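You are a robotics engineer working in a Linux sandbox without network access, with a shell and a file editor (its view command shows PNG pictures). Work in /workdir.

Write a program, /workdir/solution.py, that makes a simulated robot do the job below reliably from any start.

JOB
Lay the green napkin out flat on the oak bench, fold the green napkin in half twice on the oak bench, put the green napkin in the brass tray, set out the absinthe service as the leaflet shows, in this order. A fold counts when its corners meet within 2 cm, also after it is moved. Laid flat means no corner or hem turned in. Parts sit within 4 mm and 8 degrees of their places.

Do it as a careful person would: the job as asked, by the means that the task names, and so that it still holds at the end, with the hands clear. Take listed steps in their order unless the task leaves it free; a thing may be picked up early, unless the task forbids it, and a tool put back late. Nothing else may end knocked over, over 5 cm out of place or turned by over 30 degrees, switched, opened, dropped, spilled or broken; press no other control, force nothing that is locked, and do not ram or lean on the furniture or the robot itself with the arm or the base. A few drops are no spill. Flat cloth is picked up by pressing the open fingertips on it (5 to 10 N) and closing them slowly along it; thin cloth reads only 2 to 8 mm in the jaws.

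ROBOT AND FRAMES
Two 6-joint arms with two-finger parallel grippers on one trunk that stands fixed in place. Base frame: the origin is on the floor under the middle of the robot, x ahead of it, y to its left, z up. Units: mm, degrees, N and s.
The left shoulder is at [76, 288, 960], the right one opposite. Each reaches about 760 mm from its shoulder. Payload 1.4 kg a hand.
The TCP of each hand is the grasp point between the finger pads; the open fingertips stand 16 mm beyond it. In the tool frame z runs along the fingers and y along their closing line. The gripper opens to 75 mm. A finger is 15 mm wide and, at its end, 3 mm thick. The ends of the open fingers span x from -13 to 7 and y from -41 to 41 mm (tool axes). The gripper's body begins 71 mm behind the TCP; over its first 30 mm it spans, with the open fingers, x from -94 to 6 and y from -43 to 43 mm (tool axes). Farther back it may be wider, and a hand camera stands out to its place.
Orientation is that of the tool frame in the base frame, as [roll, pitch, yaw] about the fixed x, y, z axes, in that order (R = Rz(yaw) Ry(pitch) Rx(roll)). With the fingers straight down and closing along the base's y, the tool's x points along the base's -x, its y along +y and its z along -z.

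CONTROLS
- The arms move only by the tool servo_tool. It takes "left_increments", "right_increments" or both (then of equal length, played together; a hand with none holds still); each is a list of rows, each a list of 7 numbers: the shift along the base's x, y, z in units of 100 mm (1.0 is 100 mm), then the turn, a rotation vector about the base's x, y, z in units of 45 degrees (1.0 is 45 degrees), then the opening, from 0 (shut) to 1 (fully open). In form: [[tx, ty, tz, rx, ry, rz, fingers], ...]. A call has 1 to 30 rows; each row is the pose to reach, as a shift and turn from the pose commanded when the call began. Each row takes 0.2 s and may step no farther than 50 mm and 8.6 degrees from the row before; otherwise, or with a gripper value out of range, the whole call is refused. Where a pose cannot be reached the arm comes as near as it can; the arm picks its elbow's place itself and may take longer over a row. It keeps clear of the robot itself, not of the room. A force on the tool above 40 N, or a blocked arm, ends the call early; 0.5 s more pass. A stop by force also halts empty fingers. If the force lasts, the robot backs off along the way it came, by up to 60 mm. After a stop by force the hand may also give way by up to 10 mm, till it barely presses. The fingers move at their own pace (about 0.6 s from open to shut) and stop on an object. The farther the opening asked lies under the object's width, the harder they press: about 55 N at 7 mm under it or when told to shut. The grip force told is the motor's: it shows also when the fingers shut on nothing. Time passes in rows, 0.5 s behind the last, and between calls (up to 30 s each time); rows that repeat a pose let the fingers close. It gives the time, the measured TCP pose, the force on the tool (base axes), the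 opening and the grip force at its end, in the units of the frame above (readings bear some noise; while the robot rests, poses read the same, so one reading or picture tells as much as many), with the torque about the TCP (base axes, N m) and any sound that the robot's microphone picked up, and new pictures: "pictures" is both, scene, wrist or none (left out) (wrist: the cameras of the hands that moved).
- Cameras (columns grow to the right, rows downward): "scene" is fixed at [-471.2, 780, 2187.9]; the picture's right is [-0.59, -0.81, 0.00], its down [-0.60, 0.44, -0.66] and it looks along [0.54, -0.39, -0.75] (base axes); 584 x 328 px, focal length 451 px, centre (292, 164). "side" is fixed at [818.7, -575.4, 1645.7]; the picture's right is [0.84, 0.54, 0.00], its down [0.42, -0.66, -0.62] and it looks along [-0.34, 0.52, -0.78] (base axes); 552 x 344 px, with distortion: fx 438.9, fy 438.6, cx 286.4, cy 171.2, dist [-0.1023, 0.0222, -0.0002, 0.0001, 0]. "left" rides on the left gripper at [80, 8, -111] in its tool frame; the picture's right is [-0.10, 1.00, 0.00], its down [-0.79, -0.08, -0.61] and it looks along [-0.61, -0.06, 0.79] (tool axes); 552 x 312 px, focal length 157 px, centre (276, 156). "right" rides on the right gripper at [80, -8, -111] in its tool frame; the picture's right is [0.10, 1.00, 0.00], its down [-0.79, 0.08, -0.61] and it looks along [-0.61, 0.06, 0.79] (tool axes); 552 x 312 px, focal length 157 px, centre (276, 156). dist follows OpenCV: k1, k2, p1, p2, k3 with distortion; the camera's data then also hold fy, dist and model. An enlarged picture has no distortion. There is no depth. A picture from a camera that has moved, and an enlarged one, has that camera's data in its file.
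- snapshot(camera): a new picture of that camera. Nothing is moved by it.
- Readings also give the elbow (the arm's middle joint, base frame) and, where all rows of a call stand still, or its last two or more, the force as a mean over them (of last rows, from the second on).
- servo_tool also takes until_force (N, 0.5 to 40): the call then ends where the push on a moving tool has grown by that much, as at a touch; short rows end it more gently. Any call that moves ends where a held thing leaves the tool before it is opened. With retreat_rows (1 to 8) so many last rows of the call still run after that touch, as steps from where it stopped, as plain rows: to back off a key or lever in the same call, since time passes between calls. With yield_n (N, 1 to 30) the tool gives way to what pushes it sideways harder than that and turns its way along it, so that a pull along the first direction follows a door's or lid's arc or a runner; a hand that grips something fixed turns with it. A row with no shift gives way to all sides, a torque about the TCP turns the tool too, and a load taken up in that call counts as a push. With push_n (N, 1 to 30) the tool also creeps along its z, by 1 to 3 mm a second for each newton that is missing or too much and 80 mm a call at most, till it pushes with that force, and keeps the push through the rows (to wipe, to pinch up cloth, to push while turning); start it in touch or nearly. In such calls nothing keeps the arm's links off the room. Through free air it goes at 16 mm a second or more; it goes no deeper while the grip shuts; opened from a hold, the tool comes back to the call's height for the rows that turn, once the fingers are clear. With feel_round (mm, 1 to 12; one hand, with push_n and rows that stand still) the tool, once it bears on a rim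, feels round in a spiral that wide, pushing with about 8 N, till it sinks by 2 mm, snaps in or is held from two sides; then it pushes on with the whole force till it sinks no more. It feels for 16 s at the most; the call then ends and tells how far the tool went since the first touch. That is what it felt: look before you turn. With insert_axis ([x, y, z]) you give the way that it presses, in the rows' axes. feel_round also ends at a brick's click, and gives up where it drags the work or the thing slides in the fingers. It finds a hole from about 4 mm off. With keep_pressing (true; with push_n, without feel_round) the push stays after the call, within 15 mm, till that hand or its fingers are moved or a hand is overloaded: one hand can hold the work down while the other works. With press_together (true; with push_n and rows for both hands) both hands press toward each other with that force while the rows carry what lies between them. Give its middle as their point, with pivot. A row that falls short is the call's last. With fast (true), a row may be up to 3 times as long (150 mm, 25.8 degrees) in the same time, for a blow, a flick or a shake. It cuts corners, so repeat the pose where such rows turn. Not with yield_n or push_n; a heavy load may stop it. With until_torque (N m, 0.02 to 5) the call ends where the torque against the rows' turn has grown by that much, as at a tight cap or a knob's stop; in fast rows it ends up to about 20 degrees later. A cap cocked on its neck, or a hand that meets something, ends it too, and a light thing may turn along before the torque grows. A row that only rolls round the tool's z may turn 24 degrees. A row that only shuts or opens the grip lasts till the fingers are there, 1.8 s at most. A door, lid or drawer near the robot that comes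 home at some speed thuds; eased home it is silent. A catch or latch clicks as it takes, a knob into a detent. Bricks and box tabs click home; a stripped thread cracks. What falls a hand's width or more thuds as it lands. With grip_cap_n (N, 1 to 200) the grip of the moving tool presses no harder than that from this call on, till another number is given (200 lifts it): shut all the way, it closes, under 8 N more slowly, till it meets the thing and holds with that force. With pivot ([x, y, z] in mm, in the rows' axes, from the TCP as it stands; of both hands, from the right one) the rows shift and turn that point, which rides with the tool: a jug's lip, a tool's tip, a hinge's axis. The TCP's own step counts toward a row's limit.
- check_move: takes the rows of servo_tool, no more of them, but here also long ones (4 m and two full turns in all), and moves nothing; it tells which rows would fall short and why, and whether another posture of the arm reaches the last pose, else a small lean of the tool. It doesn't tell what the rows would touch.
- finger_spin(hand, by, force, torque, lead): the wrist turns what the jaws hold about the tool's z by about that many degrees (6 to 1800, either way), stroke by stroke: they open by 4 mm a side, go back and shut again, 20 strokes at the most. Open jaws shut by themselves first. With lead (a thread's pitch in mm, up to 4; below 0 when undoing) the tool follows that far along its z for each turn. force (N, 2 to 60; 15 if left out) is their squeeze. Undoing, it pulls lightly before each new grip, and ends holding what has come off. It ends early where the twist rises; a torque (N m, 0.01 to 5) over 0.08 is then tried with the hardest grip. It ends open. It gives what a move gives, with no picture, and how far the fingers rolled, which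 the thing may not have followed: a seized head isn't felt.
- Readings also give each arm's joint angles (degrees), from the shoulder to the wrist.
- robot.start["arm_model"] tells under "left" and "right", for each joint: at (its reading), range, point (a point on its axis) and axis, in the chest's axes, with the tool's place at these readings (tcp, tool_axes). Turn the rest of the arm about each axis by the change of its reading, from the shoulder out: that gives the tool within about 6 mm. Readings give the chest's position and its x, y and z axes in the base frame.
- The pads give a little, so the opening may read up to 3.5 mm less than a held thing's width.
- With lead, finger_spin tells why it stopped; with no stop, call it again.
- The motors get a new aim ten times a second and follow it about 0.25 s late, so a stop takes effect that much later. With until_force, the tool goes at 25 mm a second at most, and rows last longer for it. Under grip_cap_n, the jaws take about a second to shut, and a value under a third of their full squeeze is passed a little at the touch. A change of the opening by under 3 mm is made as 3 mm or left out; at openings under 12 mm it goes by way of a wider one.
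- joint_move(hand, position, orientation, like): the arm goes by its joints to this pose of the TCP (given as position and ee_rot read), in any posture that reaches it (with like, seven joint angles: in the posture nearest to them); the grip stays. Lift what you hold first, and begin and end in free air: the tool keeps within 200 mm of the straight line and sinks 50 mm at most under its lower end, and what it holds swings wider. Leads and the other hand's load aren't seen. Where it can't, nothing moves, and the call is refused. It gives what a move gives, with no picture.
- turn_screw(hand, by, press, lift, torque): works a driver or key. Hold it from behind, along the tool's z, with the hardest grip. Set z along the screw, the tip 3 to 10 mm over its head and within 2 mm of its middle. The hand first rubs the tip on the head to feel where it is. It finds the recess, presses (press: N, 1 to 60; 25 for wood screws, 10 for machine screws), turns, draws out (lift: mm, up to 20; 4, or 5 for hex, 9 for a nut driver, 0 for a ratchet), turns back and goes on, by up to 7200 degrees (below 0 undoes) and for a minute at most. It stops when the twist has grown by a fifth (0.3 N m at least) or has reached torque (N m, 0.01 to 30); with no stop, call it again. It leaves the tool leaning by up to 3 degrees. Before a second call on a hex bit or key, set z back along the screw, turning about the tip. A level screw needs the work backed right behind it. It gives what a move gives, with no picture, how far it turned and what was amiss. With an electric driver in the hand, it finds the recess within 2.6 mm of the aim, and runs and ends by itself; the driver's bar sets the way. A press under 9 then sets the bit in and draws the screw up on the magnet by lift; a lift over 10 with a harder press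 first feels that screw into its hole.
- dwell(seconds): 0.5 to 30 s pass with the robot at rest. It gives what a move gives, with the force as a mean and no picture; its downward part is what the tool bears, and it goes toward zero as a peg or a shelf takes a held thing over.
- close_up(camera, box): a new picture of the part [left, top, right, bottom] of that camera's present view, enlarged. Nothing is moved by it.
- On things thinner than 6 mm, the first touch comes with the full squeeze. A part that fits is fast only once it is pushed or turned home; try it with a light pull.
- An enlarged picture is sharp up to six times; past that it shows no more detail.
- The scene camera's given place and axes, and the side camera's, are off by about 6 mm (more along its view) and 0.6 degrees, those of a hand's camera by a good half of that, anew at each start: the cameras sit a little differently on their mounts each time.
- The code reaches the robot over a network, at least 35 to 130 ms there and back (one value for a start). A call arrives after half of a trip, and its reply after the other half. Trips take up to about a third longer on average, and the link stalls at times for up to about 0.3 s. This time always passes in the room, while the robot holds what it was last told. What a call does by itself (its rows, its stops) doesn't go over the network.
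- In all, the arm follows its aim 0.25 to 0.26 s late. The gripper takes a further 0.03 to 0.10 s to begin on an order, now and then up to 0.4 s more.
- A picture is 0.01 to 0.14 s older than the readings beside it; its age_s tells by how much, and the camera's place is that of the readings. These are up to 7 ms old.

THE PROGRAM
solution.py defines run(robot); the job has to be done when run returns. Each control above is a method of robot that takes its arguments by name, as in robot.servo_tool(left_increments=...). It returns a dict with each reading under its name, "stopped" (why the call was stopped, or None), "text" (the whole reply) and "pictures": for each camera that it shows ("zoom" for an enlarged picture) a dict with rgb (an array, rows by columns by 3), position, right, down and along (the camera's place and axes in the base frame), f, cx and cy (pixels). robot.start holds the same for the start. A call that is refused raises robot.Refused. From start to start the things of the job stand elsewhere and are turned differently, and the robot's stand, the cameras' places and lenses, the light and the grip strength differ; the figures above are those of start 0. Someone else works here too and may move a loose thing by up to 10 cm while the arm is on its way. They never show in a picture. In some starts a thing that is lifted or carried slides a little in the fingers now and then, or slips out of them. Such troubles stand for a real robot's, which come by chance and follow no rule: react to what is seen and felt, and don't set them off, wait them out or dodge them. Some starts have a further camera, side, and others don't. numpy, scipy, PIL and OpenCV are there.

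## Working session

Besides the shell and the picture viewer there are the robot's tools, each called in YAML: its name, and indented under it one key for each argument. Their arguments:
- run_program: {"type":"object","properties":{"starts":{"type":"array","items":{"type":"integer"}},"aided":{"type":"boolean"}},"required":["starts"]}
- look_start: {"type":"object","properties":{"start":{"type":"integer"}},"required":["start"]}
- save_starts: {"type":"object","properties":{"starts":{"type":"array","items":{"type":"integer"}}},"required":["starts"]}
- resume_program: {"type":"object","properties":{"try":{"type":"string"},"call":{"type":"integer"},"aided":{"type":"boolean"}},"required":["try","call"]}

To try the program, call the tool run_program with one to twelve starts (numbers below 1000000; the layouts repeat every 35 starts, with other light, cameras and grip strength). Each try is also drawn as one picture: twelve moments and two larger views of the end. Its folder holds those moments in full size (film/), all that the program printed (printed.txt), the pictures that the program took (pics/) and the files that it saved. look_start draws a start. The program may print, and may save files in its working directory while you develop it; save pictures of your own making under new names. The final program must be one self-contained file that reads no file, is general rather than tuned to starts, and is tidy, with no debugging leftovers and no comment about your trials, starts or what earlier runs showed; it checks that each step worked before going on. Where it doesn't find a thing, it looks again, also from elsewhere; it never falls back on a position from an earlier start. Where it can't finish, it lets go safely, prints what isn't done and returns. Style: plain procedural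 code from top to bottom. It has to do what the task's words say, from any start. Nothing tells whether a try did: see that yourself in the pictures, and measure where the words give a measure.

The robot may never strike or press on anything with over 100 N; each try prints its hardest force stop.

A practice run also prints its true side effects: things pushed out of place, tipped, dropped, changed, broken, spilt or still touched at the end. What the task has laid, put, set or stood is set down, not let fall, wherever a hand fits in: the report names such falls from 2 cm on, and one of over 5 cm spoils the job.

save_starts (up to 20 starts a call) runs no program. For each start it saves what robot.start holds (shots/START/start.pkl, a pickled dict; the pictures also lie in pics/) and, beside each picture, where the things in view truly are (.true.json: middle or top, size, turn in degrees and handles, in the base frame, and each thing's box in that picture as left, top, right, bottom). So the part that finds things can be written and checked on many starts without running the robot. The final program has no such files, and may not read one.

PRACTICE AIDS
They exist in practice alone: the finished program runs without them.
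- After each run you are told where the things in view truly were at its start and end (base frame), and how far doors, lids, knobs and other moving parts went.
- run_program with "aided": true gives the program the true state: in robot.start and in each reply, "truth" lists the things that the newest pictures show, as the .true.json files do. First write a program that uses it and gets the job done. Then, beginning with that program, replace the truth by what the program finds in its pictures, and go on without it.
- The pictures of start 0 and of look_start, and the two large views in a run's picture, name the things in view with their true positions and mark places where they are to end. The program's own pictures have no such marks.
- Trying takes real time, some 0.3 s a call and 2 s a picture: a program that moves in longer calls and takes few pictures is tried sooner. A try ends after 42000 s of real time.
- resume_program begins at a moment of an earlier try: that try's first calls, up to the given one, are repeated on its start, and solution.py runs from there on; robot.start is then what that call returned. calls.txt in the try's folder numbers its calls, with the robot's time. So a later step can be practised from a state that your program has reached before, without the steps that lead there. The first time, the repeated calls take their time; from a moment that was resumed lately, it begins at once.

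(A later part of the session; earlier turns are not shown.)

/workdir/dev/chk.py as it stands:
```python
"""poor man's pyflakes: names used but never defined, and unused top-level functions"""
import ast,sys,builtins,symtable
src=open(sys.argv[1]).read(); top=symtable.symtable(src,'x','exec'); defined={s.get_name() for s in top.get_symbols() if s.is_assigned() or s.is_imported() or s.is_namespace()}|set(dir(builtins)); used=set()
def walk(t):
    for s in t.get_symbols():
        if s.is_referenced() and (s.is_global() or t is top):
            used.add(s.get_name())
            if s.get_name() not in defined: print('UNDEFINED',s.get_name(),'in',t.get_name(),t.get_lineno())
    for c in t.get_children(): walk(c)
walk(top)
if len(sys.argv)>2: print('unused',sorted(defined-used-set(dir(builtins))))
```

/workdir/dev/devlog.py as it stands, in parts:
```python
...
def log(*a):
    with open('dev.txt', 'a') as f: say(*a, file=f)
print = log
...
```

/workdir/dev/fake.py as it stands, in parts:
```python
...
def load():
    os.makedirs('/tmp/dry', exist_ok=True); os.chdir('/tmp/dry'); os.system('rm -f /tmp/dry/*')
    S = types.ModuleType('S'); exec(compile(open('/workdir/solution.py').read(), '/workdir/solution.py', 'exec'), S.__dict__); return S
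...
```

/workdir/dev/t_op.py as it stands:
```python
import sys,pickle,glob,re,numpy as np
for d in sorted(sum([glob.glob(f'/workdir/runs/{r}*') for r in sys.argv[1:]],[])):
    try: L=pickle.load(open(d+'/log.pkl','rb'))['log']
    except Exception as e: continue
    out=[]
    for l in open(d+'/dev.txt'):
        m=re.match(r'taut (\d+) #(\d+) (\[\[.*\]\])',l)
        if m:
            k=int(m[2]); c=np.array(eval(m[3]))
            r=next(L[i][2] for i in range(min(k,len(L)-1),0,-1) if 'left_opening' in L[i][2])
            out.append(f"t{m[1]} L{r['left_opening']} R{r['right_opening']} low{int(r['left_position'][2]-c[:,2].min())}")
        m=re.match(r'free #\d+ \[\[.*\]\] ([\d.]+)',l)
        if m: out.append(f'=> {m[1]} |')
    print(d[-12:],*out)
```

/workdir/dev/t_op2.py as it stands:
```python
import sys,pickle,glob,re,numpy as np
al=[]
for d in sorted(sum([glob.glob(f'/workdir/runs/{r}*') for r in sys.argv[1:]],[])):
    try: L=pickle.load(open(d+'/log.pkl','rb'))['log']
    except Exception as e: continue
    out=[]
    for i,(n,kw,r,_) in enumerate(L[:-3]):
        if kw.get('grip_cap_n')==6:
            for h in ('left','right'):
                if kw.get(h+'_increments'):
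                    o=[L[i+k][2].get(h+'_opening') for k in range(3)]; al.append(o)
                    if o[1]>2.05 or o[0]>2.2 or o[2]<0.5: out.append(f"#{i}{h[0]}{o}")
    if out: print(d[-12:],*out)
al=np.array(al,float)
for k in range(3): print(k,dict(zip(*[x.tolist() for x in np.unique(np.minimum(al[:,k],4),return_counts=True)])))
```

run_program:
  starts: [396,397,398,399,401,402,403,404,408,412,417,419]
  aided: true

```text
start 396: the program ran to its end; ended at 2567 s after 1146 calls; force stops 0; side effects: none; picture: runs/102_start396/film.png
truly, at the start (base frame, mm): green napkin middle [501.0, 104.0, 758.0], its own corners [[436.0, 114.0, 736.0], [488.0, -4.0, 736.0], [502.0, 130.0, 801.0], [520.0, 221.0, 736.0]], 19% lying open; oak bench top [587.0, 220.0, 735.0], turned -90.0 degrees; linen tray top [402.0, 328.0, 739.0], turned -107.0 degrees; walnut serving plank middle [495.0, -257.0, 766.0], turned -87.0 degrees; reservoir glass middle [387.0, -63.0, 761.0], turned 2.0 degrees; small carafe middle [397.0, -209.0, 800.0], turned -7.0 degrees; absinthe miniature middle [291.0, -393.0, 784.0], turned 18.0 degrees; dripper bowl middle [245.0, -140.0, 756.0], turned -104.0 degrees; absinthe sugar cube middle [420.0, -380.0, 752.0], turned -84.0 degrees; carafe stopper middle [222.0, -371.0, 759.0], turned -76.0 degrees; stirrer middle [357.0, -377.0, 804.0], turned -87.0 degrees; absinthe board middle [381.0, -263.0, 753.0], turned -87.0 degrees; brass tray middle [402.0, 328.0, 746.0], turned -107.0 degrees
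truly, at the end (base frame, mm): green napkin middle [396.0, 338.0, 741.0], its own corners [[434.0, 224.0, 745.0], [440.0, 214.0, 740.0], [439.0, 215.0, 741.0], [431.0, 220.0, 743.0]], 27% lying open; oak bench top [587.0, 220.0, 735.0], turned -90.0 degrees; linen tray top [394.0, 339.0, 739.0], turned -117.0 degrees; walnut serving plank middle [496.0, -256.0, 766.0], turned -87.0 degrees; reservoir glass middle [490.0, -179.0, 797.0], turned 25.0 degrees; small carafe middle [495.0, -250.0, 808.0], turned -4.0 degrees; absinthe miniature middle [497.0, -308.0, 792.0], turned 20.0 degrees; dripper bowl middle [490.0, -178.0, 843.0], turned -102.0 degrees; absinthe sugar cube middle [489.0, -178.0, 842.0], turned -88.0 degrees; carafe stopper middle [495.0, -251.0, 866.0], turned -74.0 degrees; stirrer middle [500.0, -357.0, 821.0], turned -89.0 degrees; brass tray middle [394.0, 339.0, 746.0], turned -117.0 degrees; absinthe board middle [381.0, -263.0, 753.0], turned -87.0 degrees
heap 1 0.77 0.75 0.94 0.85 pair -1.0 0.86 0.84 0.93 0.84 pair -1.0 0.98 0.94 0.99 FLAT; set [0, 0] strip [  1 372   5 369]; mis 16.4 5; mis 10.1 1; fold 6/5; box [189 193] 8; tow 6/5; box [187 193] 10; tow 7/5; box [187 193] 12; tow 7/5; box [188 193] 13; tow 12/11; box [192 197] 11; HOME 13/12; seated 7

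start 397: the program ran to its end; ended at 1990 s after 924 calls; force stops 1, the hardest at 43 N; side effects: none; picture: runs/102_start397/film.png
truly, at the start (base frame, mm): green napkin middle [499.0, 104.0, 758.0], its own corners [[436.0, 115.0, 736.0], [488.0, -4.0, 736.0], [492.0, 109.0, 806.0], [510.0, 226.0, 736.0]], 18% lying open; oak bench top [587.0, 220.0, 735.0], turned -90.0 degrees; linen tray top [393.0, 393.0, 739.0], turned -65.0 degrees; walnut serving plank middle [502.0, -284.0, 766.0], turned -98.0 degrees; reservoir glass middle [402.0, -166.0, 789.0], turned -92.0 degrees; small carafe middle [385.0, -250.0, 800.0], turned -136.0 degrees; absinthe miniature middle [267.0, -246.0, 784.0], turned 146.0 degrees; dripper bowl middle [288.0, -116.0, 754.0], turned -153.0 degrees; absinthe sugar cube middle [359.0, -334.0, 752.0], turned -178.0 degrees; carafe stopper middle [252.0, -350.0, 759.0], turned -88.0 degrees; stirrer middle [351.0, -371.0, 803.0], turned -92.0 degrees; absinthe board middle [384.0, -260.0, 753.0], turned -92.0 degrees; brass tray middle [393.0, 393.0, 746.0], turned -65.0 degrees
truly, at the end (base frame, mm): green napkin middle [408.0, 110.0, 738.0], its own corners [[227.0, 282.0, 738.0], [255.0, -76.0, 736.0], [617.0, -57.0, 738.0], [514.0, 278.0, 736.0]], 84% lying open; oak bench top [587.0, 220.0, 735.0], turned -90.0 degrees; linen tray top [393.0, 409.0, 739.0], turned -59.0 degrees; walnut serving plank middle [503.0, -284.0, 766.0], turned -98.0 degrees; reservoir glass middle [514.0, -208.0, 797.0], turned -99.0 degrees; small carafe middle [505.0, -278.0, 808.0], turned -129.0 degrees; absinthe miniature middle [495.0, -336.0, 792.0], turned 139.0 degrees; dripper bowl middle [514.0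, -208.0, 843.0], turned 159.0 degrees; absinthe sugar cube middle [515.0, -206.0, 842.0], turned -98.0 degrees; carafe stopper middle [505.0, -278.0, 866.0], turned -110.0 degrees; stirrer middle [491.0, -383.0, 821.0], turned -95.0 degrees; absinthe board middle [384.0, -261.0, 753.0], turned -92.0 degrees; brass tray middle [393.0, 409.0, 746.0], turned -59.0 degrees
heap 1 0.86 pair 1.0 0.97 0.98 pair 1.0 0.91 0.98 pair -1.0 0.87 0.96 pair 1.0 0.79 0.85 NOT stow_napkin the napkin does not lie flat; HOME 517/517; seated 7

start 398: the program ran to its end; ended at 1417 s after 644 calls; force stops 0; side effects: none; picture: runs/102_start398/film.png
truly, at the start (base frame, mm): green napkin middle [449.0, 4.0, 758.0], its own corners [[386.0, 15.0, 736.0], [438.0, -104.0, 736.0], [442.0, 9.0, 806.0], [460.0, 126.0, 736.0]], 18% lying open; oak bench top [537.0, 120.0, 735.0], turned -90.0 degrees; linen tray top [336.0, 347.0, 739.0], turned -114.0 degrees; walnut serving plank middle [478.0, -359.0, 766.0], turned -91.0 degrees; reservoir glass middle [359.0, -404.0, 789.0], turned 163.0 degrees; small carafe middle [225.0, -403.0, 800.0], turned 10.0 degrees; absinthe miniature middle [309.0, -297.0, 784.0], turned -178.0 degrees; dripper bowl middle [241.0, -277.0, 756.0], turned -135.0 degrees; absinthe sugar cube middle [218.0, -488.0, 752.0], turned -35.0 degrees; carafe stopper middle [274.0, -476.0, 759.0], turned 147.0 degrees; stirrer middle [332.0, -471.0, 803.0], turned -91.0 degrees; absinthe board middle [363.0, -358.0, 753.0], turned -91.0 degrees; brass tray middle [336.0, 347.0, 746.0], turned -114.0 degrees
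truly, at the end (base frame, mm): green napkin middle [341.0, 365.0, 741.0], its own corners [[386.0, 249.0, 742.0], [384.0, 246.0, 740.0], [385.0, 247.0, 741.0], [381.0, 247.0, 741.0]], 26% lying open; oak bench top [537.0, 120.0, 735.0], turned -90.0 degrees; linen tray top [333.0, 360.0, 739.0], turned -117.0 degrees; walnut serving plank middle [478.0, -360.0, 766.0], turned -91.0 degrees; reservoir glass middle [478.0, -283.0, 797.0], turned 163.0 degrees; small carafe middle [477.0, -354.0, 808.0], turned 10.0 degrees; absinthe miniature middle [477.0, -412.0, 792.0], turned -179.0 degrees; dripper bowl middle [477.0, -283.0, 843.0], turned -135.0 degrees; absinthe sugar cube middle [478.0, -286.0, 842.0], turned -1.0 degrees; carafe stopper middle [476.0, -353.0, 866.0], turned 147.0 degrees; stirrer middle [476.0, -456.0, 821.0], turned -94.0 degrees; brass tray middle [333.0, 360.0, 746.0], turned -117.0 degrees; absinthe board middle [363.0, -358.0, 753.0], turned -91.0 degrees; teal t-shirt middle [533.0, 644.0, 783.0], its own corners (two of the hem, then the upper outer ends) [[541.0, 550.0, 743.0], [513.0, 654.0, 741.0], [662.0, 564.0, 751.0], [473.0, 575.0, 740.0]], the middle of its top edge [565.0, 755.0, 743.0], 12% lying open
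heap 1 0.84 0.92 1.0 0.99 FLAT; set [-1, -3] strip [  3 376   1 375]; mis 14.1 4; mis 8.5 -3; fold 5/5; box [185 193] 7; tow 5/5; box [193 194] 7; HOME 5/5; seated 7

start 399: the program ran to its end; ended at 1746 s after 813 calls; force stops 0; side effects: none; picture: runs/102_start399/film.png
truly, at the start (base frame, mm): green napkin middle [499.0, 104.0, 758.0], its own corners [[436.0, 115.0, 736.0], [488.0, -4.0, 736.0], [492.0, 109.0, 806.0], [510.0, 226.0, 736.0]], 18% lying open; oak bench top [587.0, 220.0, 735.0], turned -90.0 degrees; linen tray top [413.0, 422.0, 739.0], turned -105.0 degrees; walnut serving plank middle [522.0, -163.0, 766.0], turned 82.0 degrees; reservoir glass middle [416.0, -179.0, 789.0], turned 115.0 degrees; small carafe middle [382.0, -295.0, 800.0], turned -105.0 degrees; absinthe miniature middle [436.0, -368.0, 784.0], turned 4.0 degrees; dripper bowl middle [260.0, -162.0, 756.0], turned 50.0 degrees; absinthe sugar cube middle [253.0, -237.0, 752.0], turned 14.0 degrees; carafe stopper middle [536.0, -331.0, 759.0], turned -159.0 degrees; stirrer middle [366.0, -379.0, 804.0], turned -91.0 degrees; absinthe board middle [396.0, -265.0, 753.0], turned -90.0 degrees; brass tray middle [413.0, 422.0, 746.0], turned -105.0 degrees
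truly, at the end (base frame, mm): green napkin middle [408.0, 219.0, 744.0], its own corners [[523.0, 275.0, 735.0], [283.0, 283.0, 736.0], [229.0, 44.0, 736.0], [577.0, 104.0, 740.0]], 54% lying open; oak bench top [587.0, 220.0, 735.0], turned -90.0 degrees; linen tray top [401.0, 438.0, 739.0], turned -106.0 degrees; walnut serving plank middle [522.0, -163.0, 766.0], turned 82.0 degrees; reservoir glass middle [511.0, -240.0, 797.0], turned 108.0 degrees; small carafe middle [523.0, -168.0, 808.0], turned -112.0 degrees; absinthe miniature middle [530.0, -111.0, 792.0], turned -3.0 degrees; dripper bowl middle [511.0, -240.0, 843.0], turned 58.0 degrees; absinthe sugar cube middle [512.0, -240.0, 842.0], turned -8.0 degrees; carafe stopper middle [523.0, -168.0, 866.0], turned -136.0 degrees; stirrer middle [537.0, -65.0, 821.0], turned -94.0 degrees; absinthe board middle [396.0, -265.0, 753.0], turned -90.0 degrees; brass tray middle [401.0, 438.0, 746.0], turned -106.0 degrees
heap 1 0.6 doubled right doubled right heap 1 0.31 doubled left heap 1 0.59 NOT stow_napkin the napkin does not lie flat; HOME 374/374; seated 7

start 401: the program ran to its end; ended at 1352 s after 648 calls; force stops 0; side effects: none; picture: runs/102_start401/film.png
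truly, at the start (base frame, mm): green napkin middle [499.0, 104.0, 758.0], its own corners [[436.0, 115.0, 736.0], [488.0, -4.0, 736.0], [492.0, 109.0, 806.0], [510.0, 226.0, 736.0]], 18% lying open; oak bench top [587.0, 220.0, 735.0], turned -90.0 degrees; linen tray top [421.0, 402.0, 739.0], turned -92.0 degrees; walnut serving plank middle [499.0, -253.0, 766.0], turned -88.0 degrees; reservoir glass middle [395.0, -162.0, 789.0], turned -88.0 degrees; small carafe middle [248.0, -340.0, 800.0], turned 64.0 degrees; absinthe miniature middle [422.0, -331.0, 784.0], turned 166.0 degrees; dripper bowl middle [242.0, -250.0, 756.0], turned -75.0 degrees; absinthe sugar cube middle [283.0, -132.0, 752.0], turned 41.0 degrees; carafe stopper middle [346.0, -284.0, 759.0], turned -14.0 degrees; stirrer middle [359.0, -373.0, 803.0], turned -88.0 degrees; absinthe board middle [384.0, -258.0, 753.0], turned -88.0 degrees; brass tray middle [421.0, 402.0, 746.0], turned -92.0 degrees
truly, at the end (base frame, mm): green napkin middle [425.0, 404.0, 741.0], its own corners [[501.0, 303.0, 743.0], [501.0, 301.0, 740.0], [503.0, 302.0, 742.0], [498.0, 302.0, 742.0]], 26% lying open; oak bench top [587.0, 220.0, 735.0], turned -90.0 degrees; linen tray top [423.0, 413.0, 739.0], turned -93.0 degrees; walnut serving plank middle [499.0, -253.0, 766.0], turned -88.0 degrees; reservoir glass middle [497.0, -176.0, 797.0], turned -85.0 degrees; small carafe middle [498.0, -248.0, 808.0], turned 66.0 degrees; absinthe miniature middle [501.0, -305.0, 792.0], turned 169.0 degrees; dripper bowl middle [497.0, -175.0, 843.0], turned -72.0 degrees; absinthe sugar cube middle [496.0, -176.0, 842.0], turned -87.0 degrees; carafe stopper middle [497.0, -248.0, 866.0], turned -11.0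 degrees; stirrer middle [502.0, -353.0, 821.0], turned -83.0 degrees; absinthe board middle [384.0, -258.0, 753.0], turned -88.0 degrees; brass tray middle [423.0, 413.0, 746.0], turned -93.0 degrees
heap 1 0.93 0.95 1.0 FLAT; set [0, 2] strip [  1 377   6 374]; mis 14.5 8; mis 10.2 0; fold 5/5; box [189 194] 4; tow 5/5; box [191 194] 11; HOME 5/5; seated 7

start 402: the program ran to its end; ended at 1709 s after 812 calls; force stops 0; side effects: none; picture: runs/102_start402/film.png
truly, at the start (base frame, mm): green napkin middle [499.0, 104.0, 758.0], its own corners [[436.0, 115.0, 736.0], [488.0, -4.0, 736.0], [492.0, 109.0, 806.0], [510.0, 226.0, 736.0]], 18% lying open; oak bench top [587.0, 220.0, 735.0], turned -90.0 degrees; linen tray top [390.0, 345.0, 739.0], turned -58.0 degrees; walnut serving plank middle [510.0, -265.0, 766.0], turned -90.0 degrees; reservoir glass middle [385.0, -56.0, 762.0], turned -131.0 degrees; small carafe middle [392.0, -224.0, 800.0], turned -43.0 degrees; absinthe miniature middle [243.0, -281.0, 784.0], turned 88.0 degrees; dripper bowl middle [285.0, -185.0, 756.0], turned 56.0 degrees; absinthe sugar cube middle [402.0, -357.0, 752.0], turned 48.0 degrees; carafe stopper middle [311.0, -392.0, 759.0], turned -16.0 degrees; stirrer middle [365.0, -377.0, 803.0], turned -90.0 degrees; absinthe board middle [395.0, -265.0, 753.0], turned -90.0 degrees; brass tray middle [390.0, 345.0, 746.0], turned -58.0 degrees; small wooden bin middle [743.0, -274.0, 772.0], turned -105.0 degrees
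truly, at the end (base frame, mm): green napkin middle [418.0, 357.0, 742.0], its own corners [[419.0, 232.0, 748.0], [424.0, 232.0, 741.0], [425.0, 231.0, 749.0], [418.0, 232.0, 748.0]], 26% lying open; oak bench top [587.0, 220.0, 735.0], turned -90.0 degrees; linen tray top [393.0, 359.0, 739.0], turned -52.0 degrees; walnut serving plank middle [510.0, -265.0, 766.0], turned -90.0 degrees; reservoir glass middle [509.0, -186.0, 797.0], turned -135.0 degrees; small carafe middle [509.0, -259.0, 808.0], turned -42.0 degrees; absinthe miniature middle [511.0, -317.0, 792.0], turned 90.0 degrees; dripper bowl middle [509.0, -186.0, 843.0], turned 39.0 degrees; absinthe sugar cube middle [509.0, -186.0, 842.0], turned -91.0 degrees; carafe stopper middle [509.0, -259.0, 866.0], turned -7.0 degrees; stirrer middle [511.0, -363.0, 821.0], turned -93.0 degrees; brass tray middle [393.0, 359.0, 746.0], turned -52.0 degrees; absinthe board middle [395.0, -265.0, 753.0], turned -90.0 degrees
heap 1 0.96 0.98 0.99 1.0 FLAT; set [0, -1] strip [  3 377   7 374]; mis 14.9 1; mis 9.2 -1; fold 8/8; box [192 195] 7; tow 7/6; box [194 195] 21; HOME 9/7; seated 7

start 403: the program ran to its end; ended at 2176 s after 1014 calls; force stops 0; side effects: none; picture: runs/102_start403/film.png
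truly, at the start (base frame, mm): green napkin middle [501.0, 104.0, 758.0], its own corners [[436.0, 114.0, 736.0], [488.0, -4.0, 736.0], [503.0, 130.0, 800.0], [511.0, 225.0, 736.0]], 18% lying open; oak bench top [587.0, 220.0, 735.0], turned -90.0 degrees; linen tray top [430.0, 361.0, 739.0], turned -82.0 degrees; walnut serving plank middle [507.0, -249.0, 766.0], turned -87.0 degrees; reservoir glass middle [402.0, -159.0, 789.0], turned -87.0 degrees; small carafe middle [292.0, -220.0, 800.0], turned -5.0 degrees; absinthe miniature middle [378.0, -331.0, 784.0], turned -88.0 degrees; dripper bowl middle [297.0, -137.0, 756.0], turned 67.0 degrees; absinthe sugar cube middle [207.0, -231.0, 743.0], turned -82.0 degrees; carafe stopper middle [269.0, -387.0, 759.0], turned 133.0 degrees; stirrer middle [368.0, -368.0, 803.0], turned -87.0 degrees; absinthe board middle [392.0, -255.0, 753.0], turned -87.0 degrees; brass tray middle [430.0, 361.0, 746.0], turned -82.0 degrees
truly, at the end (base frame, mm): green napkin middle [446.0, 126.0, 739.0], its own corners [[276.0, 273.0, 740.0], [259.0, -48.0, 736.0], [626.0, -56.0, 736.0], [611.0, 297.0, 736.0]], 83% lying open; oak bench top [587.0, 220.0, 735.0], turned -90.0 degrees; linen tray top [416.0, 374.0, 739.0], turned -88.0 degrees; walnut serving plank middle [507.0, -249.0, 766.0], turned -87.0 degrees; reservoir glass middle [504.0, -172.0, 797.0], turned -83.0 degrees; small carafe middle [506.0, -243.0, 808.0], turned -1.0 degrees; absinthe miniature middle [509.0, -301.0, 792.0], turned -84.0 degrees; dripper bowl middle [505.0, -172.0, 843.0], turned 55.0 degrees; absinthe sugar cube middle [505.0, -172.0, 842.0], turned -177.0 degrees; carafe stopper middle [505.0, -243.0, 866.0], turned 137.0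 degrees; stirrer middle [511.0, -350.0, 821.0], turned -93.0 degrees; brass tray middle [416.0, 374.0, 746.0], turned -88.0 degrees; absinthe board middle [392.0, -255.0, 753.0], turned -87.0 degrees
heap 1 0.88 0.96 pair 1.0 0.78 0.93 0.95 pair -1.0 0.82 0.92 0.93 0.95 0.96 0.95 pair -1.0 0.89 0.97 0.97 NOT stow_napkin the napkin does not lie flat; HOME 493/493; seated 7

start 404: the program ran to its end; ended at 1996 s after 894 calls; force stops 0; side effects: none; picture: runs/102_start404/film.png
truly, at the start (base frame, mm): green napkin middle [451.0, 104.0, 758.0], its own corners [[386.0, 114.0, 736.0], [438.0, -4.0, 736.0], [442.0, 110.0, 806.0], [447.0, 231.0, 740.0]], 18% lying open; oak bench top [537.0, 220.0, 735.0], turned -90.0 degrees; linen tray top [374.0, 341.0, 739.0], turned -107.0 degrees; walnut serving plank middle [464.0, -155.0, 766.0], turned 90.0 degrees; reservoir glass middle [207.0, -343.0, 789.0], turned 90.0 degrees; small carafe middle [324.0, -240.0, 800.0], turned -90.0 degrees; absinthe miniature middle [207.0, -236.0, 784.0], turned -138.0 degrees; dripper bowl middle [264.0, -143.0, 756.0], turned 151.0 degrees; absinthe sugar cube middle [355.0, -370.0, 752.0], turned -151.0 degrees; carafe stopper middle [191.0, -169.0, 759.0], turned 75.0 degrees; stirrer middle [318.0, -367.0, 803.0], turned -86.0 degrees; absinthe board middle [339.0, -253.0, 753.0], turned -86.0 degrees; brass tray middle [374.0, 341.0, 746.0], turned -107.0 degrees
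truly, at the end (base frame, mm): green napkin middle [467.0, 212.0, 743.0], its own corners [[297.0, 90.0, 736.0], [500.0, 76.0, 736.0], [556.0, 398.0, 736.0], [422.0, 183.0, 752.0]], 41% lying open; oak bench top [537.0, 220.0, 735.0], turned -90.0 degrees; linen tray top [362.0, 359.0, 739.0], turned -119.0 degrees; walnut serving plank middle [464.0, -155.0, 766.0], turned 90.0 degrees; reservoir glass middle [463.0, -233.0, 797.0], turned 89.0 degrees; small carafe middle [464.0, -161.0, 808.0], turned -87.0 degrees; absinthe miniature middle [465.0, -103.0, 792.0], turned -139.0 degrees; dripper bowl middle [463.0, -234.0, 843.0], turned 145.0 degrees; absinthe sugar cube middle [462.0, -234.0, 842.0], turned 180.0 degrees; carafe stopper middle [465.0, -161.0, 866.0], turned 140.0 degrees; stirrer middle [463.0, -57.0, 821.0], turned -92.0 degrees; brass tray middle [362.0, 359.0, 746.0], turned -119.0 degrees; absinthe board middle [339.0, -253.0, 753.0], turned -86.0 degrees; small wooden bin middle [664.0, -254.0, 772.0], turned -109.0 degrees
heap 1 0.84 0.86 0.91 0.86 pair 1.0 0.69 0.64 heap 1 0.71 0.67 NOT stow_napkin the napkin does not lie flat; HOME 402/402; seated 7

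start 408: the program ran to its end; ended at 1609 s after 772 calls; force stops 0; side effects: none; picture: runs/102_start408/film.png
truly, at the start (base frame, mm): green napkin middle [502.0, 103.0, 759.0], its own corners [[435.0, 114.0, 736.0], [488.0, -4.0, 736.0], [495.0, 109.0, 804.0], [500.0, 216.0, 736.0]], 18% lying open; oak bench top [587.0, 220.0, 735.0], turned -90.0 degrees; linen tray top [417.0, 312.0, 739.0], turned -123.0 degrees; walnut serving plank middle [513.0, -252.0, 766.0], turned -88.0 degrees; reservoir glass middle [389.0, -139.0, 789.0], turned -90.0 degrees; small carafe middle [413.0, -245.0, 800.0], turned -88.0 degrees; absinthe miniature middle [236.0, -131.0, 784.0], turned -69.0 degrees; dripper bowl middle [283.0, -201.0, 756.0], turned 81.0 degrees; absinthe sugar cube middle [268.0, -279.0, 752.0], turned 169.0 degrees; carafe stopper middle [242.0, -354.0, 759.0], turned 149.0 degrees; stirrer middle [372.0, -370.0, 804.0], turned -88.0 degrees; absinthe board middle [398.0, -255.0, 753.0], turned -88.0 degrees; brass tray middle [417.0, 312.0, 746.0], turned -123.0 degrees
truly, at the end (base frame, mm): green napkin middle [435.0, 333.0, 741.0], its own corners [[457.0, 208.0, 744.0], [453.0, 207.0, 740.0], [452.0, 205.0, 741.0], [454.0, 209.0, 742.0]], 26% lying open; oak bench top [587.0, 220.0, 735.0], turned -90.0 degrees; linen tray top [416.0, 327.0, 739.0], turned -132.0 degrees; walnut serving plank middle [513.0, -252.0, 766.0], turned -88.0 degrees; reservoir glass middle [512.0, -174.0, 797.0], turned -89.0 degrees; small carafe middle [514.0, -245.0, 808.0], turned -87.0 degrees; absinthe miniature middle [514.0, -303.0, 792.0], turned -68.0 degrees; dripper bowl middle [512.0, -175.0, 843.0], turned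 80.0 degrees; absinthe sugar cube middle [513.0, -176.0, 842.0], turned -178.0 degrees; carafe stopper middle [514.0, -245.0, 866.0], turned 150.0 degrees; stirrer middle [515.0, -348.0, 821.0], turned -92.0 degrees; absinthe board middle [398.0, -255.0, 753.0], turned -88.0 degrees; brass tray middle [416.0, 327.0, 746.0], turned -132.0 degrees
heap 1 0.86 0.95 0.99 FLAT; set [-3, 3] strip [  8 372   3 375]; mis 12.8 1; mis 7.7 5; fold 7/7; box [192 189] 4; tow 6/4; box [187 194] 14; HOME 7/6; seated 7

start 412: the program ran to its end; ended at 2993 s after 1404 calls; force stops 0; side effects: none; picture: runs/102_start412/film.png
truly, at the start (base frame, mm): green napkin middle [499.0, 104.0, 758.0], its own corners [[436.0, 115.0, 736.0], [488.0, -4.0, 736.0], [492.0, 109.0, 806.0], [510.0, 226.0, 736.0]], 18% lying open; oak bench top [587.0, 220.0, 735.0], turned -90.0 degrees; linen tray top [421.0, 426.0, 739.0], turned -103.0 degrees; walnut serving plank middle [515.0, -254.0, 766.0], turned -89.0 degrees; reservoir glass middle [260.0, -373.0, 789.0], turned -162.0 degrees; small carafe middle [414.0, -246.0, 800.0], turned -89.0 degrees; absinthe miniature middle [252.0, -254.0, 784.0], turned -124.0 degrees; dripper bowl middle [408.0, -168.0, 756.0], turned -14.0 degrees; absinthe sugar cube middle [353.0, -321.0, 752.0], turned -43.0 degrees; carafe stopper middle [285.0, -72.0, 750.0], turned 121.0 degrees; stirrer middle [372.0, -370.0, 803.0], turned -89.0 degrees; absinthe board middle [400.0, -256.0, 753.0], turned -89.0 degrees; brass tray middle [421.0, 426.0, 746.0], turned -103.0 degrees
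truly, at the end (base frame, mm): green napkin middle [424.0, 433.0, 742.0], its own corners [[476.0, 320.0, 749.0], [485.0, 323.0, 740.0], [483.0, 323.0, 746.0], [475.0, 321.0, 748.0]], 26% lying open; oak bench top [587.0, 220.0, 735.0], turned -90.0 degrees; linen tray top [421.0, 436.0, 739.0], turned -105.0 degrees; walnut serving plank middle [515.0, -254.0, 766.0], turned -89.0 degrees; reservoir glass middle [515.0, -175.0, 797.0], turned -161.0 degrees; small carafe middle [516.0, -248.0, 808.0], turned -88.0 degrees; absinthe miniature middle [515.0, -306.0, 792.0], turned -123.0 degrees; dripper bowl middle [515.0, -175.0, 843.0], turned -14.0 degrees; absinthe sugar cube middle [515.0, -178.0, 842.0], turned -180.0 degrees; carafe stopper middle [517.0, -253.0, 874.0], turned -160.0 degrees; stirrer middle [516.0, -353.0, 821.0], turned -84.0 degrees; absinthe board middle [400.0, -256.0, 753.0], turned -89.0 degrees; brass tray middle [421.0, 436.0, 746.0], turned -105.0 degrees
heap 1 0.94 0.96 0.99 0.99 0.99 0.99 0.99 0.99 pair 1.0 0.81 0.9 1.0 0.98 0.98 1.0 0.99 0.99 pair -1.0 0.91 0.98 0.98 0.99 0.99 FLAT; set [-2, 0] strip [  7 379   7 373]; mis 16.0 -3; mis 7.5 -1; fold 12/9; box [194 194] 8; tow 8/7; box [192 197] 19; tow 13/10; box [200 195] 11; HOME 13/10; seated 7

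start 417: the program ran to its end; ended at 1709 s after 784 calls; force stops 0; side effects: none; picture: runs/102_start417/film.png
truly, at the start (base frame, mm): green napkin middle [499.0, 104.0, 758.0], its own corners [[436.0, 115.0, 736.0], [488.0, -4.0, 736.0], [492.0, 109.0, 806.0], [510.0, 226.0, 736.0]], 18% lying open; oak bench top [587.0, 220.0, 735.0], turned -90.0 degrees; linen tray top [431.0, 451.0, 739.0], turned -68.0 degrees; walnut serving plank middle [525.0, -159.0, 766.0], turned -89.0 degrees; reservoir glass middle [398.0, -158.0, 789.0], turned -91.0 degrees; small carafe middle [269.0, -159.0, 800.0], turned 122.0 degrees; absinthe miniature middle [507.0, -366.0, 784.0], turned 49.0 degrees; dripper bowl middle [249.0, -367.0, 756.0], turned -31.0 degrees; absinthe sugar cube middle [479.0, -319.0, 752.0], turned 37.0 degrees; carafe stopper middle [448.0, -256.0, 759.0], turned -132.0 degrees; stirrer middle [350.0, -364.0, 803.0], turned -91.0 degrees; absinthe board middle [382.0, -252.0, 753.0], turned -91.0 degrees; brass tray middle [431.0, 451.0, 746.0], turned -68.0 degrees
truly, at the end (base frame, mm): green napkin middle [419.0, 458.0, 742.0], its own corners [[481.0, 359.0, 741.0], [521.0, 393.0, 740.0], [522.0, 373.0, 740.0], [514.0, 365.0, 746.0]], 28% lying open; oak bench top [587.0, 220.0, 735.0], turned -90.0 degrees; linen tray top [415.0, 471.0, 739.0], turned -85.0 degrees; walnut serving plank middle [525.0, -159.0, 766.0], turned -89.0 degrees; reservoir glass middle [523.0, -82.0, 797.0], turned -93.0 degrees; small carafe middle [526.0, -152.0, 808.0], turned 125.0 degrees; absinthe miniature middle [526.0, -210.0, 792.0], turned 50.0 degrees; dripper bowl middle [523.0, -81.0, 843.0], turned -48.0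 degrees; absinthe sugar cube middle [523.0, -81.0, 842.0], turned 91.0 degrees; carafe stopper middle [525.0, -152.0, 867.0], turned -129.0 degrees; stirrer middle [526.0, -257.0, 821.0], turned -103.0 degrees; absinthe board middle [382.0, -252.0, 753.0], turned -91.0 degrees; brass tray middle [415.0, 471.0, 746.0], turned -85.0 degrees
heap 1 0.93 0.96 1.0 0.98 0.98 FLAT; set [1, -3] strip [ 37 374  16 377]; mis 21.6 2; mis 8.5 1; fold 54/54; box [199 208] 14; tow 54/52; box [202 208] 22; tow 53/53; box [209 199] 21; HOME 53/52; seated 7

start 419: the program ran to its end; ended at 1456 s after 703 calls; force stops 0; side effects: none; picture: runs/102_start419/film.png
truly, at the start (base frame, mm): green napkin middle [499.0, 104.0, 758.0], its own corners [[436.0, 115.0, 736.0], [488.0, -4.0, 736.0], [492.0, 109.0, 806.0], [510.0, 226.0, 736.0]], 18% lying open; oak bench top [587.0, 220.0, 735.0], turned -90.0 degrees; linen tray top [424.0, 410.0, 739.0], turned -111.0 degrees; walnut serving plank middle [510.0, -265.0, 766.0], turned -90.0 degrees; reservoir glass middle [267.0, -340.0, 789.0], turned 115.0 degrees; small carafe middle [242.0, -246.0, 800.0], turned 172.0 degrees; absinthe miniature middle [312.0, -213.0, 784.0], turned 117.0 degrees; dripper bowl middle [393.0, -253.0, 756.0], turned 38.0 degrees; absinthe sugar cube middle [220.0, -176.0, 743.0], turned 175.0 degrees; carafe stopper middle [316.0, -118.0, 750.0], turned -113.0 degrees; stirrer middle [365.0, -379.0, 803.0], turned -90.0 degrees; absinthe board middle [395.0, -265.0, 753.0], turned -90.0 degrees; brass tray middle [424.0, 410.0, 746.0], turned -111.0 degrees; small wooden bin middle [667.0, -294.0, 772.0], turned -94.0 degrees
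truly, at the end (base frame, mm): green napkin middle [448.0, 430.0, 742.0], its own corners [[502.0, 319.0, 749.0], [506.0, 320.0, 748.0], [504.0, 320.0, 749.0], [501.0, 318.0, 749.0]], 26% lying open; oak bench top [587.0, 220.0, 735.0], turned -90.0 degrees; linen tray top [423.0, 424.0, 739.0], turned -116.0 degrees; walnut serving plank middle [510.0, -265.0, 766.0], turned -90.0 degrees; reservoir glass middle [510.0, -187.0, 797.0], turned 116.0 degrees; small carafe middle [511.0, -259.0, 808.0], turned -176.0 degrees; absinthe miniature middle [511.0, -317.0, 792.0], turned 118.0 degrees; dripper bowl middle [510.0, -187.0, 843.0], turned 40.0 degrees; absinthe sugar cube middle [510.0, -188.0, 842.0], turned 90.0 degrees; carafe stopper middle [512.0, -259.0, 867.0], turned -110.0 degrees; stirrer middle [509.0, -365.0, 821.0], turned -120.0 degrees; absinthe board middle [395.0, -265.0, 753.0], turned -90.0 degrees; brass tray middle [423.0, 424.0, 746.0], turned -116.0 degrees; small wooden bin middle [667.0, -294.0, 772.0], turned -94.0 degrees
heap 1 0.94 0.91 1.0 0.99 1.0 FLAT; set [0, -9] set [2] strip [ 20 369   1 365]; mis 16.5 -1; mis 8.7 -2; fold 8/7; box [194 193] 9; tow 4/4; box [191 200] 16; HOME 5/5; seated 7
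```

```bash
cd /workdir/dev; python3 t_op.py 102; python3 t_op2.py 102 | cut -c1-400; cat > t_time.py <<'E'
import sys,pickle,glob,collections
T=collections.Counter(); N=collections.Counter(); sim=0
for d in sorted(glob.glob(f'/workdir/runs/{sys.argv[1]}*')):
    L=pickle.load(open(d+'/log.pkl','rb'))['log'][1:]; last=0
    for n,kw,r,_ in L:
        t,dt=r['real']; k=n+(':'+('fixed' if kw['camera'] in('side','scene') else 'hand') if 'camera' in kw else ''); T[k]+=dt; N[k]+=1; T['mine']+=t-last; last=t+dt
    print(d[-3:],round(last),end='; ')
print(); print({k:(round(v),N[k]) for k,v in T.items()})
E
python3 t_time.py 102; grep -h "hang " ../runs/102*/dev.txt
```

```text
102_start396 t304 L1.6 R2.0 low291 t282 L1.6 R2.0 low319 => 0.77 | t263 L1.6 R2.4 low307 => 0.86 | t271 L1.6 R1.6 low331 => 0.98 |
102_start397 t380 L1.8 R1.8 low282 t276 L1.5 R1.8 low318 => 0.86 | t306 L1.5 R2.0 low328 => 0.97 | t274 L1.8 R2.0 low309 => 0.91 | t296 L1.8 R2.0 low319 => 0.87 | t285 L2.0 R2.0 low306 => 0.79 |
102_start398 t374 L1.5 R2.0 low284 t301 L1.7 R2.0 low333 => 0.84 |
102_start399 t323 L1.3 R1.7 low222 t193 L1.5 R1.7 low324 => 0.6 | => 0.31 | t404 L1.5 R1.5 low246 t219 L1.7 R1.5 low336 => 0.59 |
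102_start401 t374 L1.5 R1.5 low292 t297 L2.0 R1.5 low333 => 0.93 |
102_start402 t373 L1.8 R1.9 low278 t284 L1.4 R1.9 low348 => 0.96 |
102_start403 t355 L1.8 R1.4 low281 t261 L1.8 R1.4 low345 => 0.88 | t305 L1.8 R1.8 low324 => 0.78 | t300 L1.8 R1.4 low334 => 0.82 | t274 L1.8 R1.4 low328 => 0.89 |
102_start404 t353 L2.2 R1.4 low272 t281 L1.8 R1.4 low340 => 0.84 | t314 L2.0 R2.0 low326 => 0.69 | t322 L1.7 R1.6 low258 t306 L2.0 R1.6 low271 => 0.71 |
102_start408 t395 L0.7 R2.0 low292 t285 L1.6 R1.9 low324 => 0.86 |
102_start412 t373 L1.6 R2.1 low280 t298 L2.1 R2.1 low329 => 0.94 | t284 L2.1 R1.8 low313 => 0.81 | t255 L1.6 R1.6 low313 => 0.91 |
102_start417 t389 L1.6 R1.6 low252 t279 L1.8 R1.6 low336 => 0.93 |
102_start419 t371 L1.8 R2.1 low300 t300 L1.5 R2.1 low346 => 0.94 |
102_start396 #190r[2.4, 2.0, 1.6] #220l[0.0, 0.0, 0.0] #234l[0.0, 0.0, 0.0] #415l[2.4, 2.0, 1.6] #415r[0.0, 0.0, 0.0] #427r[3.6, 3.2, 2.8] #716l[2.4, 2.0, 1.6] #716r[2.4, 2.0, 1.6] #785l[0.0, 0.0, 0.0] #808l[0.0, 0.0, 0.0] #831l[0.0, 0.0, 0.0] #854l[2.8, 2.4, 2.0]
102_start397 #230r[2.2, 2.2, 1.8] #414r[10.6, 2.0, 2.0] #495l[0.0, 0.0, 0.0] #495r[2.2, 2.2, 2.0] #507l[2.2, 2.2, 2.0]
102_start398 #109r[10.4, 7.6, 7.6] #142l[0.0, 0.0, 0.0] #154l[11.8, 2.0, 1.7] #300l[2.4, 2.1, 1.8] #300r[2.2, 2.1, 1.8] #366l[4.1, 2.9, 2.2]
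102_start399 #124r[0.0, 0.0, 0.0] #136r[0.0, 0.0, 0.0] #156r[0.0, 0.0, 0.0] #168r[0.0, 0.0, 0.0] #192r[2.1, 2.1, 1.7] #283l[2.3, 2.3, 2.1] #310r[5.3, 3.4, 2.9] #344r[2.9, 2.7, 2.1] #407r[2.1, 2.1, 1.7] #456l[4.0, 3.4, 2.5]
102_start401 #169l[0.0, 0.0, 0.0] #181l[2.2, 2.2, 2.0]
102_start402 #153r[2.4, 2.2, 1.9] #322l[2.2, 2.1, 1.8] #322r[2.2, 2.1, 1.8] #389l[3.2, 2.9, 2.1]
102_start403 #150r[0.0, 0.0, 0.0] #162r[0.0, 0.0, 0.0] #301l[2.2, 2.2, 1.8] #301r[2.2, 2.2, 1.8] #422l[2.2, 2.2, 1.8] #422r[0.0, 0.0, 0.0]
102_start408 #167r[0.0, 0.0, 0.0] #179r[0.0, 0.0, 0.0] #358l[2.2, 2.1, 1.8] #358r[2.3, 2.1, 1.8] #424l[2.5, 2.5, 2.5]
102_start412 #147r[2.1, 2.1, 2.1] #178l[0.2, 0.2, 0.2] #190l[2.1, 2.1, 2.1] #446l[0.0, 0.0, 0.0] #446r[2.3, 2.1, 1.8] #458l[2.3, 2.3, 2.1] #876l[2.3, 2.1, 1.8] #876r[2.3, 2.1, 1.8] #942l[3.2, 2.8, 2.1]
102_start417 #125r[9.4, 1.8, 1.6] #321l[2.1, 2.1, 1.8] #321r[2.1, 2.1, 1.8]
102_start419 #139r[2.1, 2.1, 2.1] #345l[2.1, 2.1, 1.8] #345r[2.1, 2.1, 1.8] #411l[3.6, 2.7, 2.1]
0 {0.0: 19, 0.2: 1, 0.9: 2, 1.6: 2, 1.7: 1, 1.8: 5, 1.9: 2, 2.0: 13, 2.1: 13, 2.2: 19, 2.3: 6, 2.4: 6, 2.5: 1, 2.8: 1, 2.9: 1, 3.2: 2, 3.6: 2, 4.0: 7}
1 {0.0: 19, 0.2: 1, 0.9: 2, 1.6: 2, 1.7: 2, 1.8: 15, 1.9: 2, 2.0: 21, 2.1: 18, 2.2: 8, 2.3: 2, 2.4: 1, 2.5: 1, 2.7: 2, 2.8: 1, 2.9: 2, 3.2: 1, 3.4: 2, 4.0: 1}
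2 {0.0: 19, 0.2: 1, 0.9: 2, 1.4: 3, 1.5: 4, 1.6: 13, 1.7: 5, 1.8: 28, 1.9: 2, 2.0: 11, 2.1: 9, 2.2: 1, 2.5: 2, 2.8: 1, 2.9: 1, 4.0: 1}
396 3871; 397 3191; 398 2300; 399 3471; 401 2164; 402 2603; 403 3238; 404 3354; 408 2589; 412 4268; 417 2609; 419 2416; 
{'servo_tool': (31809, 7361), 'mine': (2602, 0), 'snapshot:hand': (210, 421), 'close_up:hand': (1080, 2219), 'check_move': (63, 86), 'close_up:fixed': (248, 407), 'snapshot:fixed': (53, 54), 'joint_move': (11, 10)}
   hang 166 [array([172., 168.]), array([162., 164.])]
   hang 160 [array([166., 164.]), array([170., 164.])]
   hang 163 [array([174., 169.]), array([166., 162.])]
   hang 162 [array([171., 166.]), array([161., 163.])]
   hang 161 [array([171., 168.]), array([169., 165.])]
   hang 161 [array([169., 158.]), array([164., 160.])]
   hang 164 [array([157., 180.]), array([167., 162.])]
   hang 164 [array([169., 167.]), array([171., 163.])]
```

```bash
cd /workdir/dev; wc -l src/*; cat fin.sh; cat mk.sh; cat m_all.py; cat m_c1.py
```

```text
    65 src/00_head.py
   309 src/10_arm.py
   169 src/15_plan.py
   266 src/20_cam.py
    73 src/22_scene.py
   124 src/25_see_cloth.py
   532 src/30_cloth.py
   289 src/35_fold.py
   231 src/40_see_parts.py
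   153 src/45_find_parts.py
   378 src/50_parts.py
    70 src/60_run.py
  2659 total
#!/bin/bash
# final build
cd /workdir/dev; cat src/*.py | grep -v '#dev$' | python3 -c "
import sys,re
t=sys.stdin.read()
t=re.sub(r'\n+(# -{20})', r'\n\n\n\1', t); t=re.sub(r'\n{4,}', '\n\n\n', t)
sys.stdout.write(t.strip()+'\n')" > /workdir/solution.py; python3 -m py_compile /workdir/solution.py; python3 chk.py ../solution.py; wc /workdir/solution.py
#!/bin/bash
# dev build: src/*.py + devlog.py + main(robot) from stdin -> solution.py ; also lib.py for offline use
cd /workdir/dev; cat src/*.py | grep -v '#dev$' > lib.py; cat src/*.py devlog.py - > /workdir/solution.py; python3 -m py_compile /workdir/solution.py lib.py
python3 chk.py ../solution.py
grep -o '^def [a-z_]*' /workdir/solution.py | sort | uniq -d | grep -v -E ' (view_of|outline|restore|run)$'
def main(robot):
    wake(robot); JOB['side'] = 'side' in robot.start['pictures']; JOB['fixed'] = robot.log[0][3]; JOB['limit'] = 2400; JOB['jaws'] = True
    get_bearings(); mark('cal')
    for step in (clear_bench, stow_napkin, return_tray, set_out_service):
        try: step()
        except (Unfinished, robot.Refused) as e: say('NOT', step.__name__, e, end='; ')
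        except Exception: log(traceback.format_exc()); say(traceback.format_exc()[-200:])
        withdraw(); mark(step.__name__)
        if step is return_tray: say('HOME', spread(spy('home', JOB['home'][0], 180)), end='; ')
    spy_('end', JOB['things']['plank'][0], 200); log('FINAL', *[n[:4] + true_miss(n) for n in SEATS]); say('seated', len(JOB['seated']))
def main(robot):
    wake(robot); JOB['side'] = 'side' in robot.start['pictures']; JOB['fixed'] = robot.log[0][3]; JOB['limit'] = 2300; JOB.update(variant())
    get_bearings(); mark('cal'); clear_bench(); make_room(); mark('parked'); JOB['jaws'] = True
    try:
        shape = spread_napkin(find_napkin(JOB['heap'], 160)); JOB['shape'] = shape; mark('flat'); say('FLAT', end='; '); JOB['jaws'] = False
        shape = fold_twice(shape); is_quarter(shape); JOB['shape'] = shape; mark('folded')
        if time.time() - T0 < 2000:
            JOB['limit'] = 2700
            shape = spread_napkin(shape, napkin_ends(shape)[1] if area(shape[0]) < 0.56 * NAPKIN ** 2 else None); JOB['shape'] = shape; mark('flat'); say('FLAT', end='; ')
            if time.time() - T0 < 2900: is_quarter(fold_twice(shape))
    except Unfinished as e: say('NOT', e)
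```

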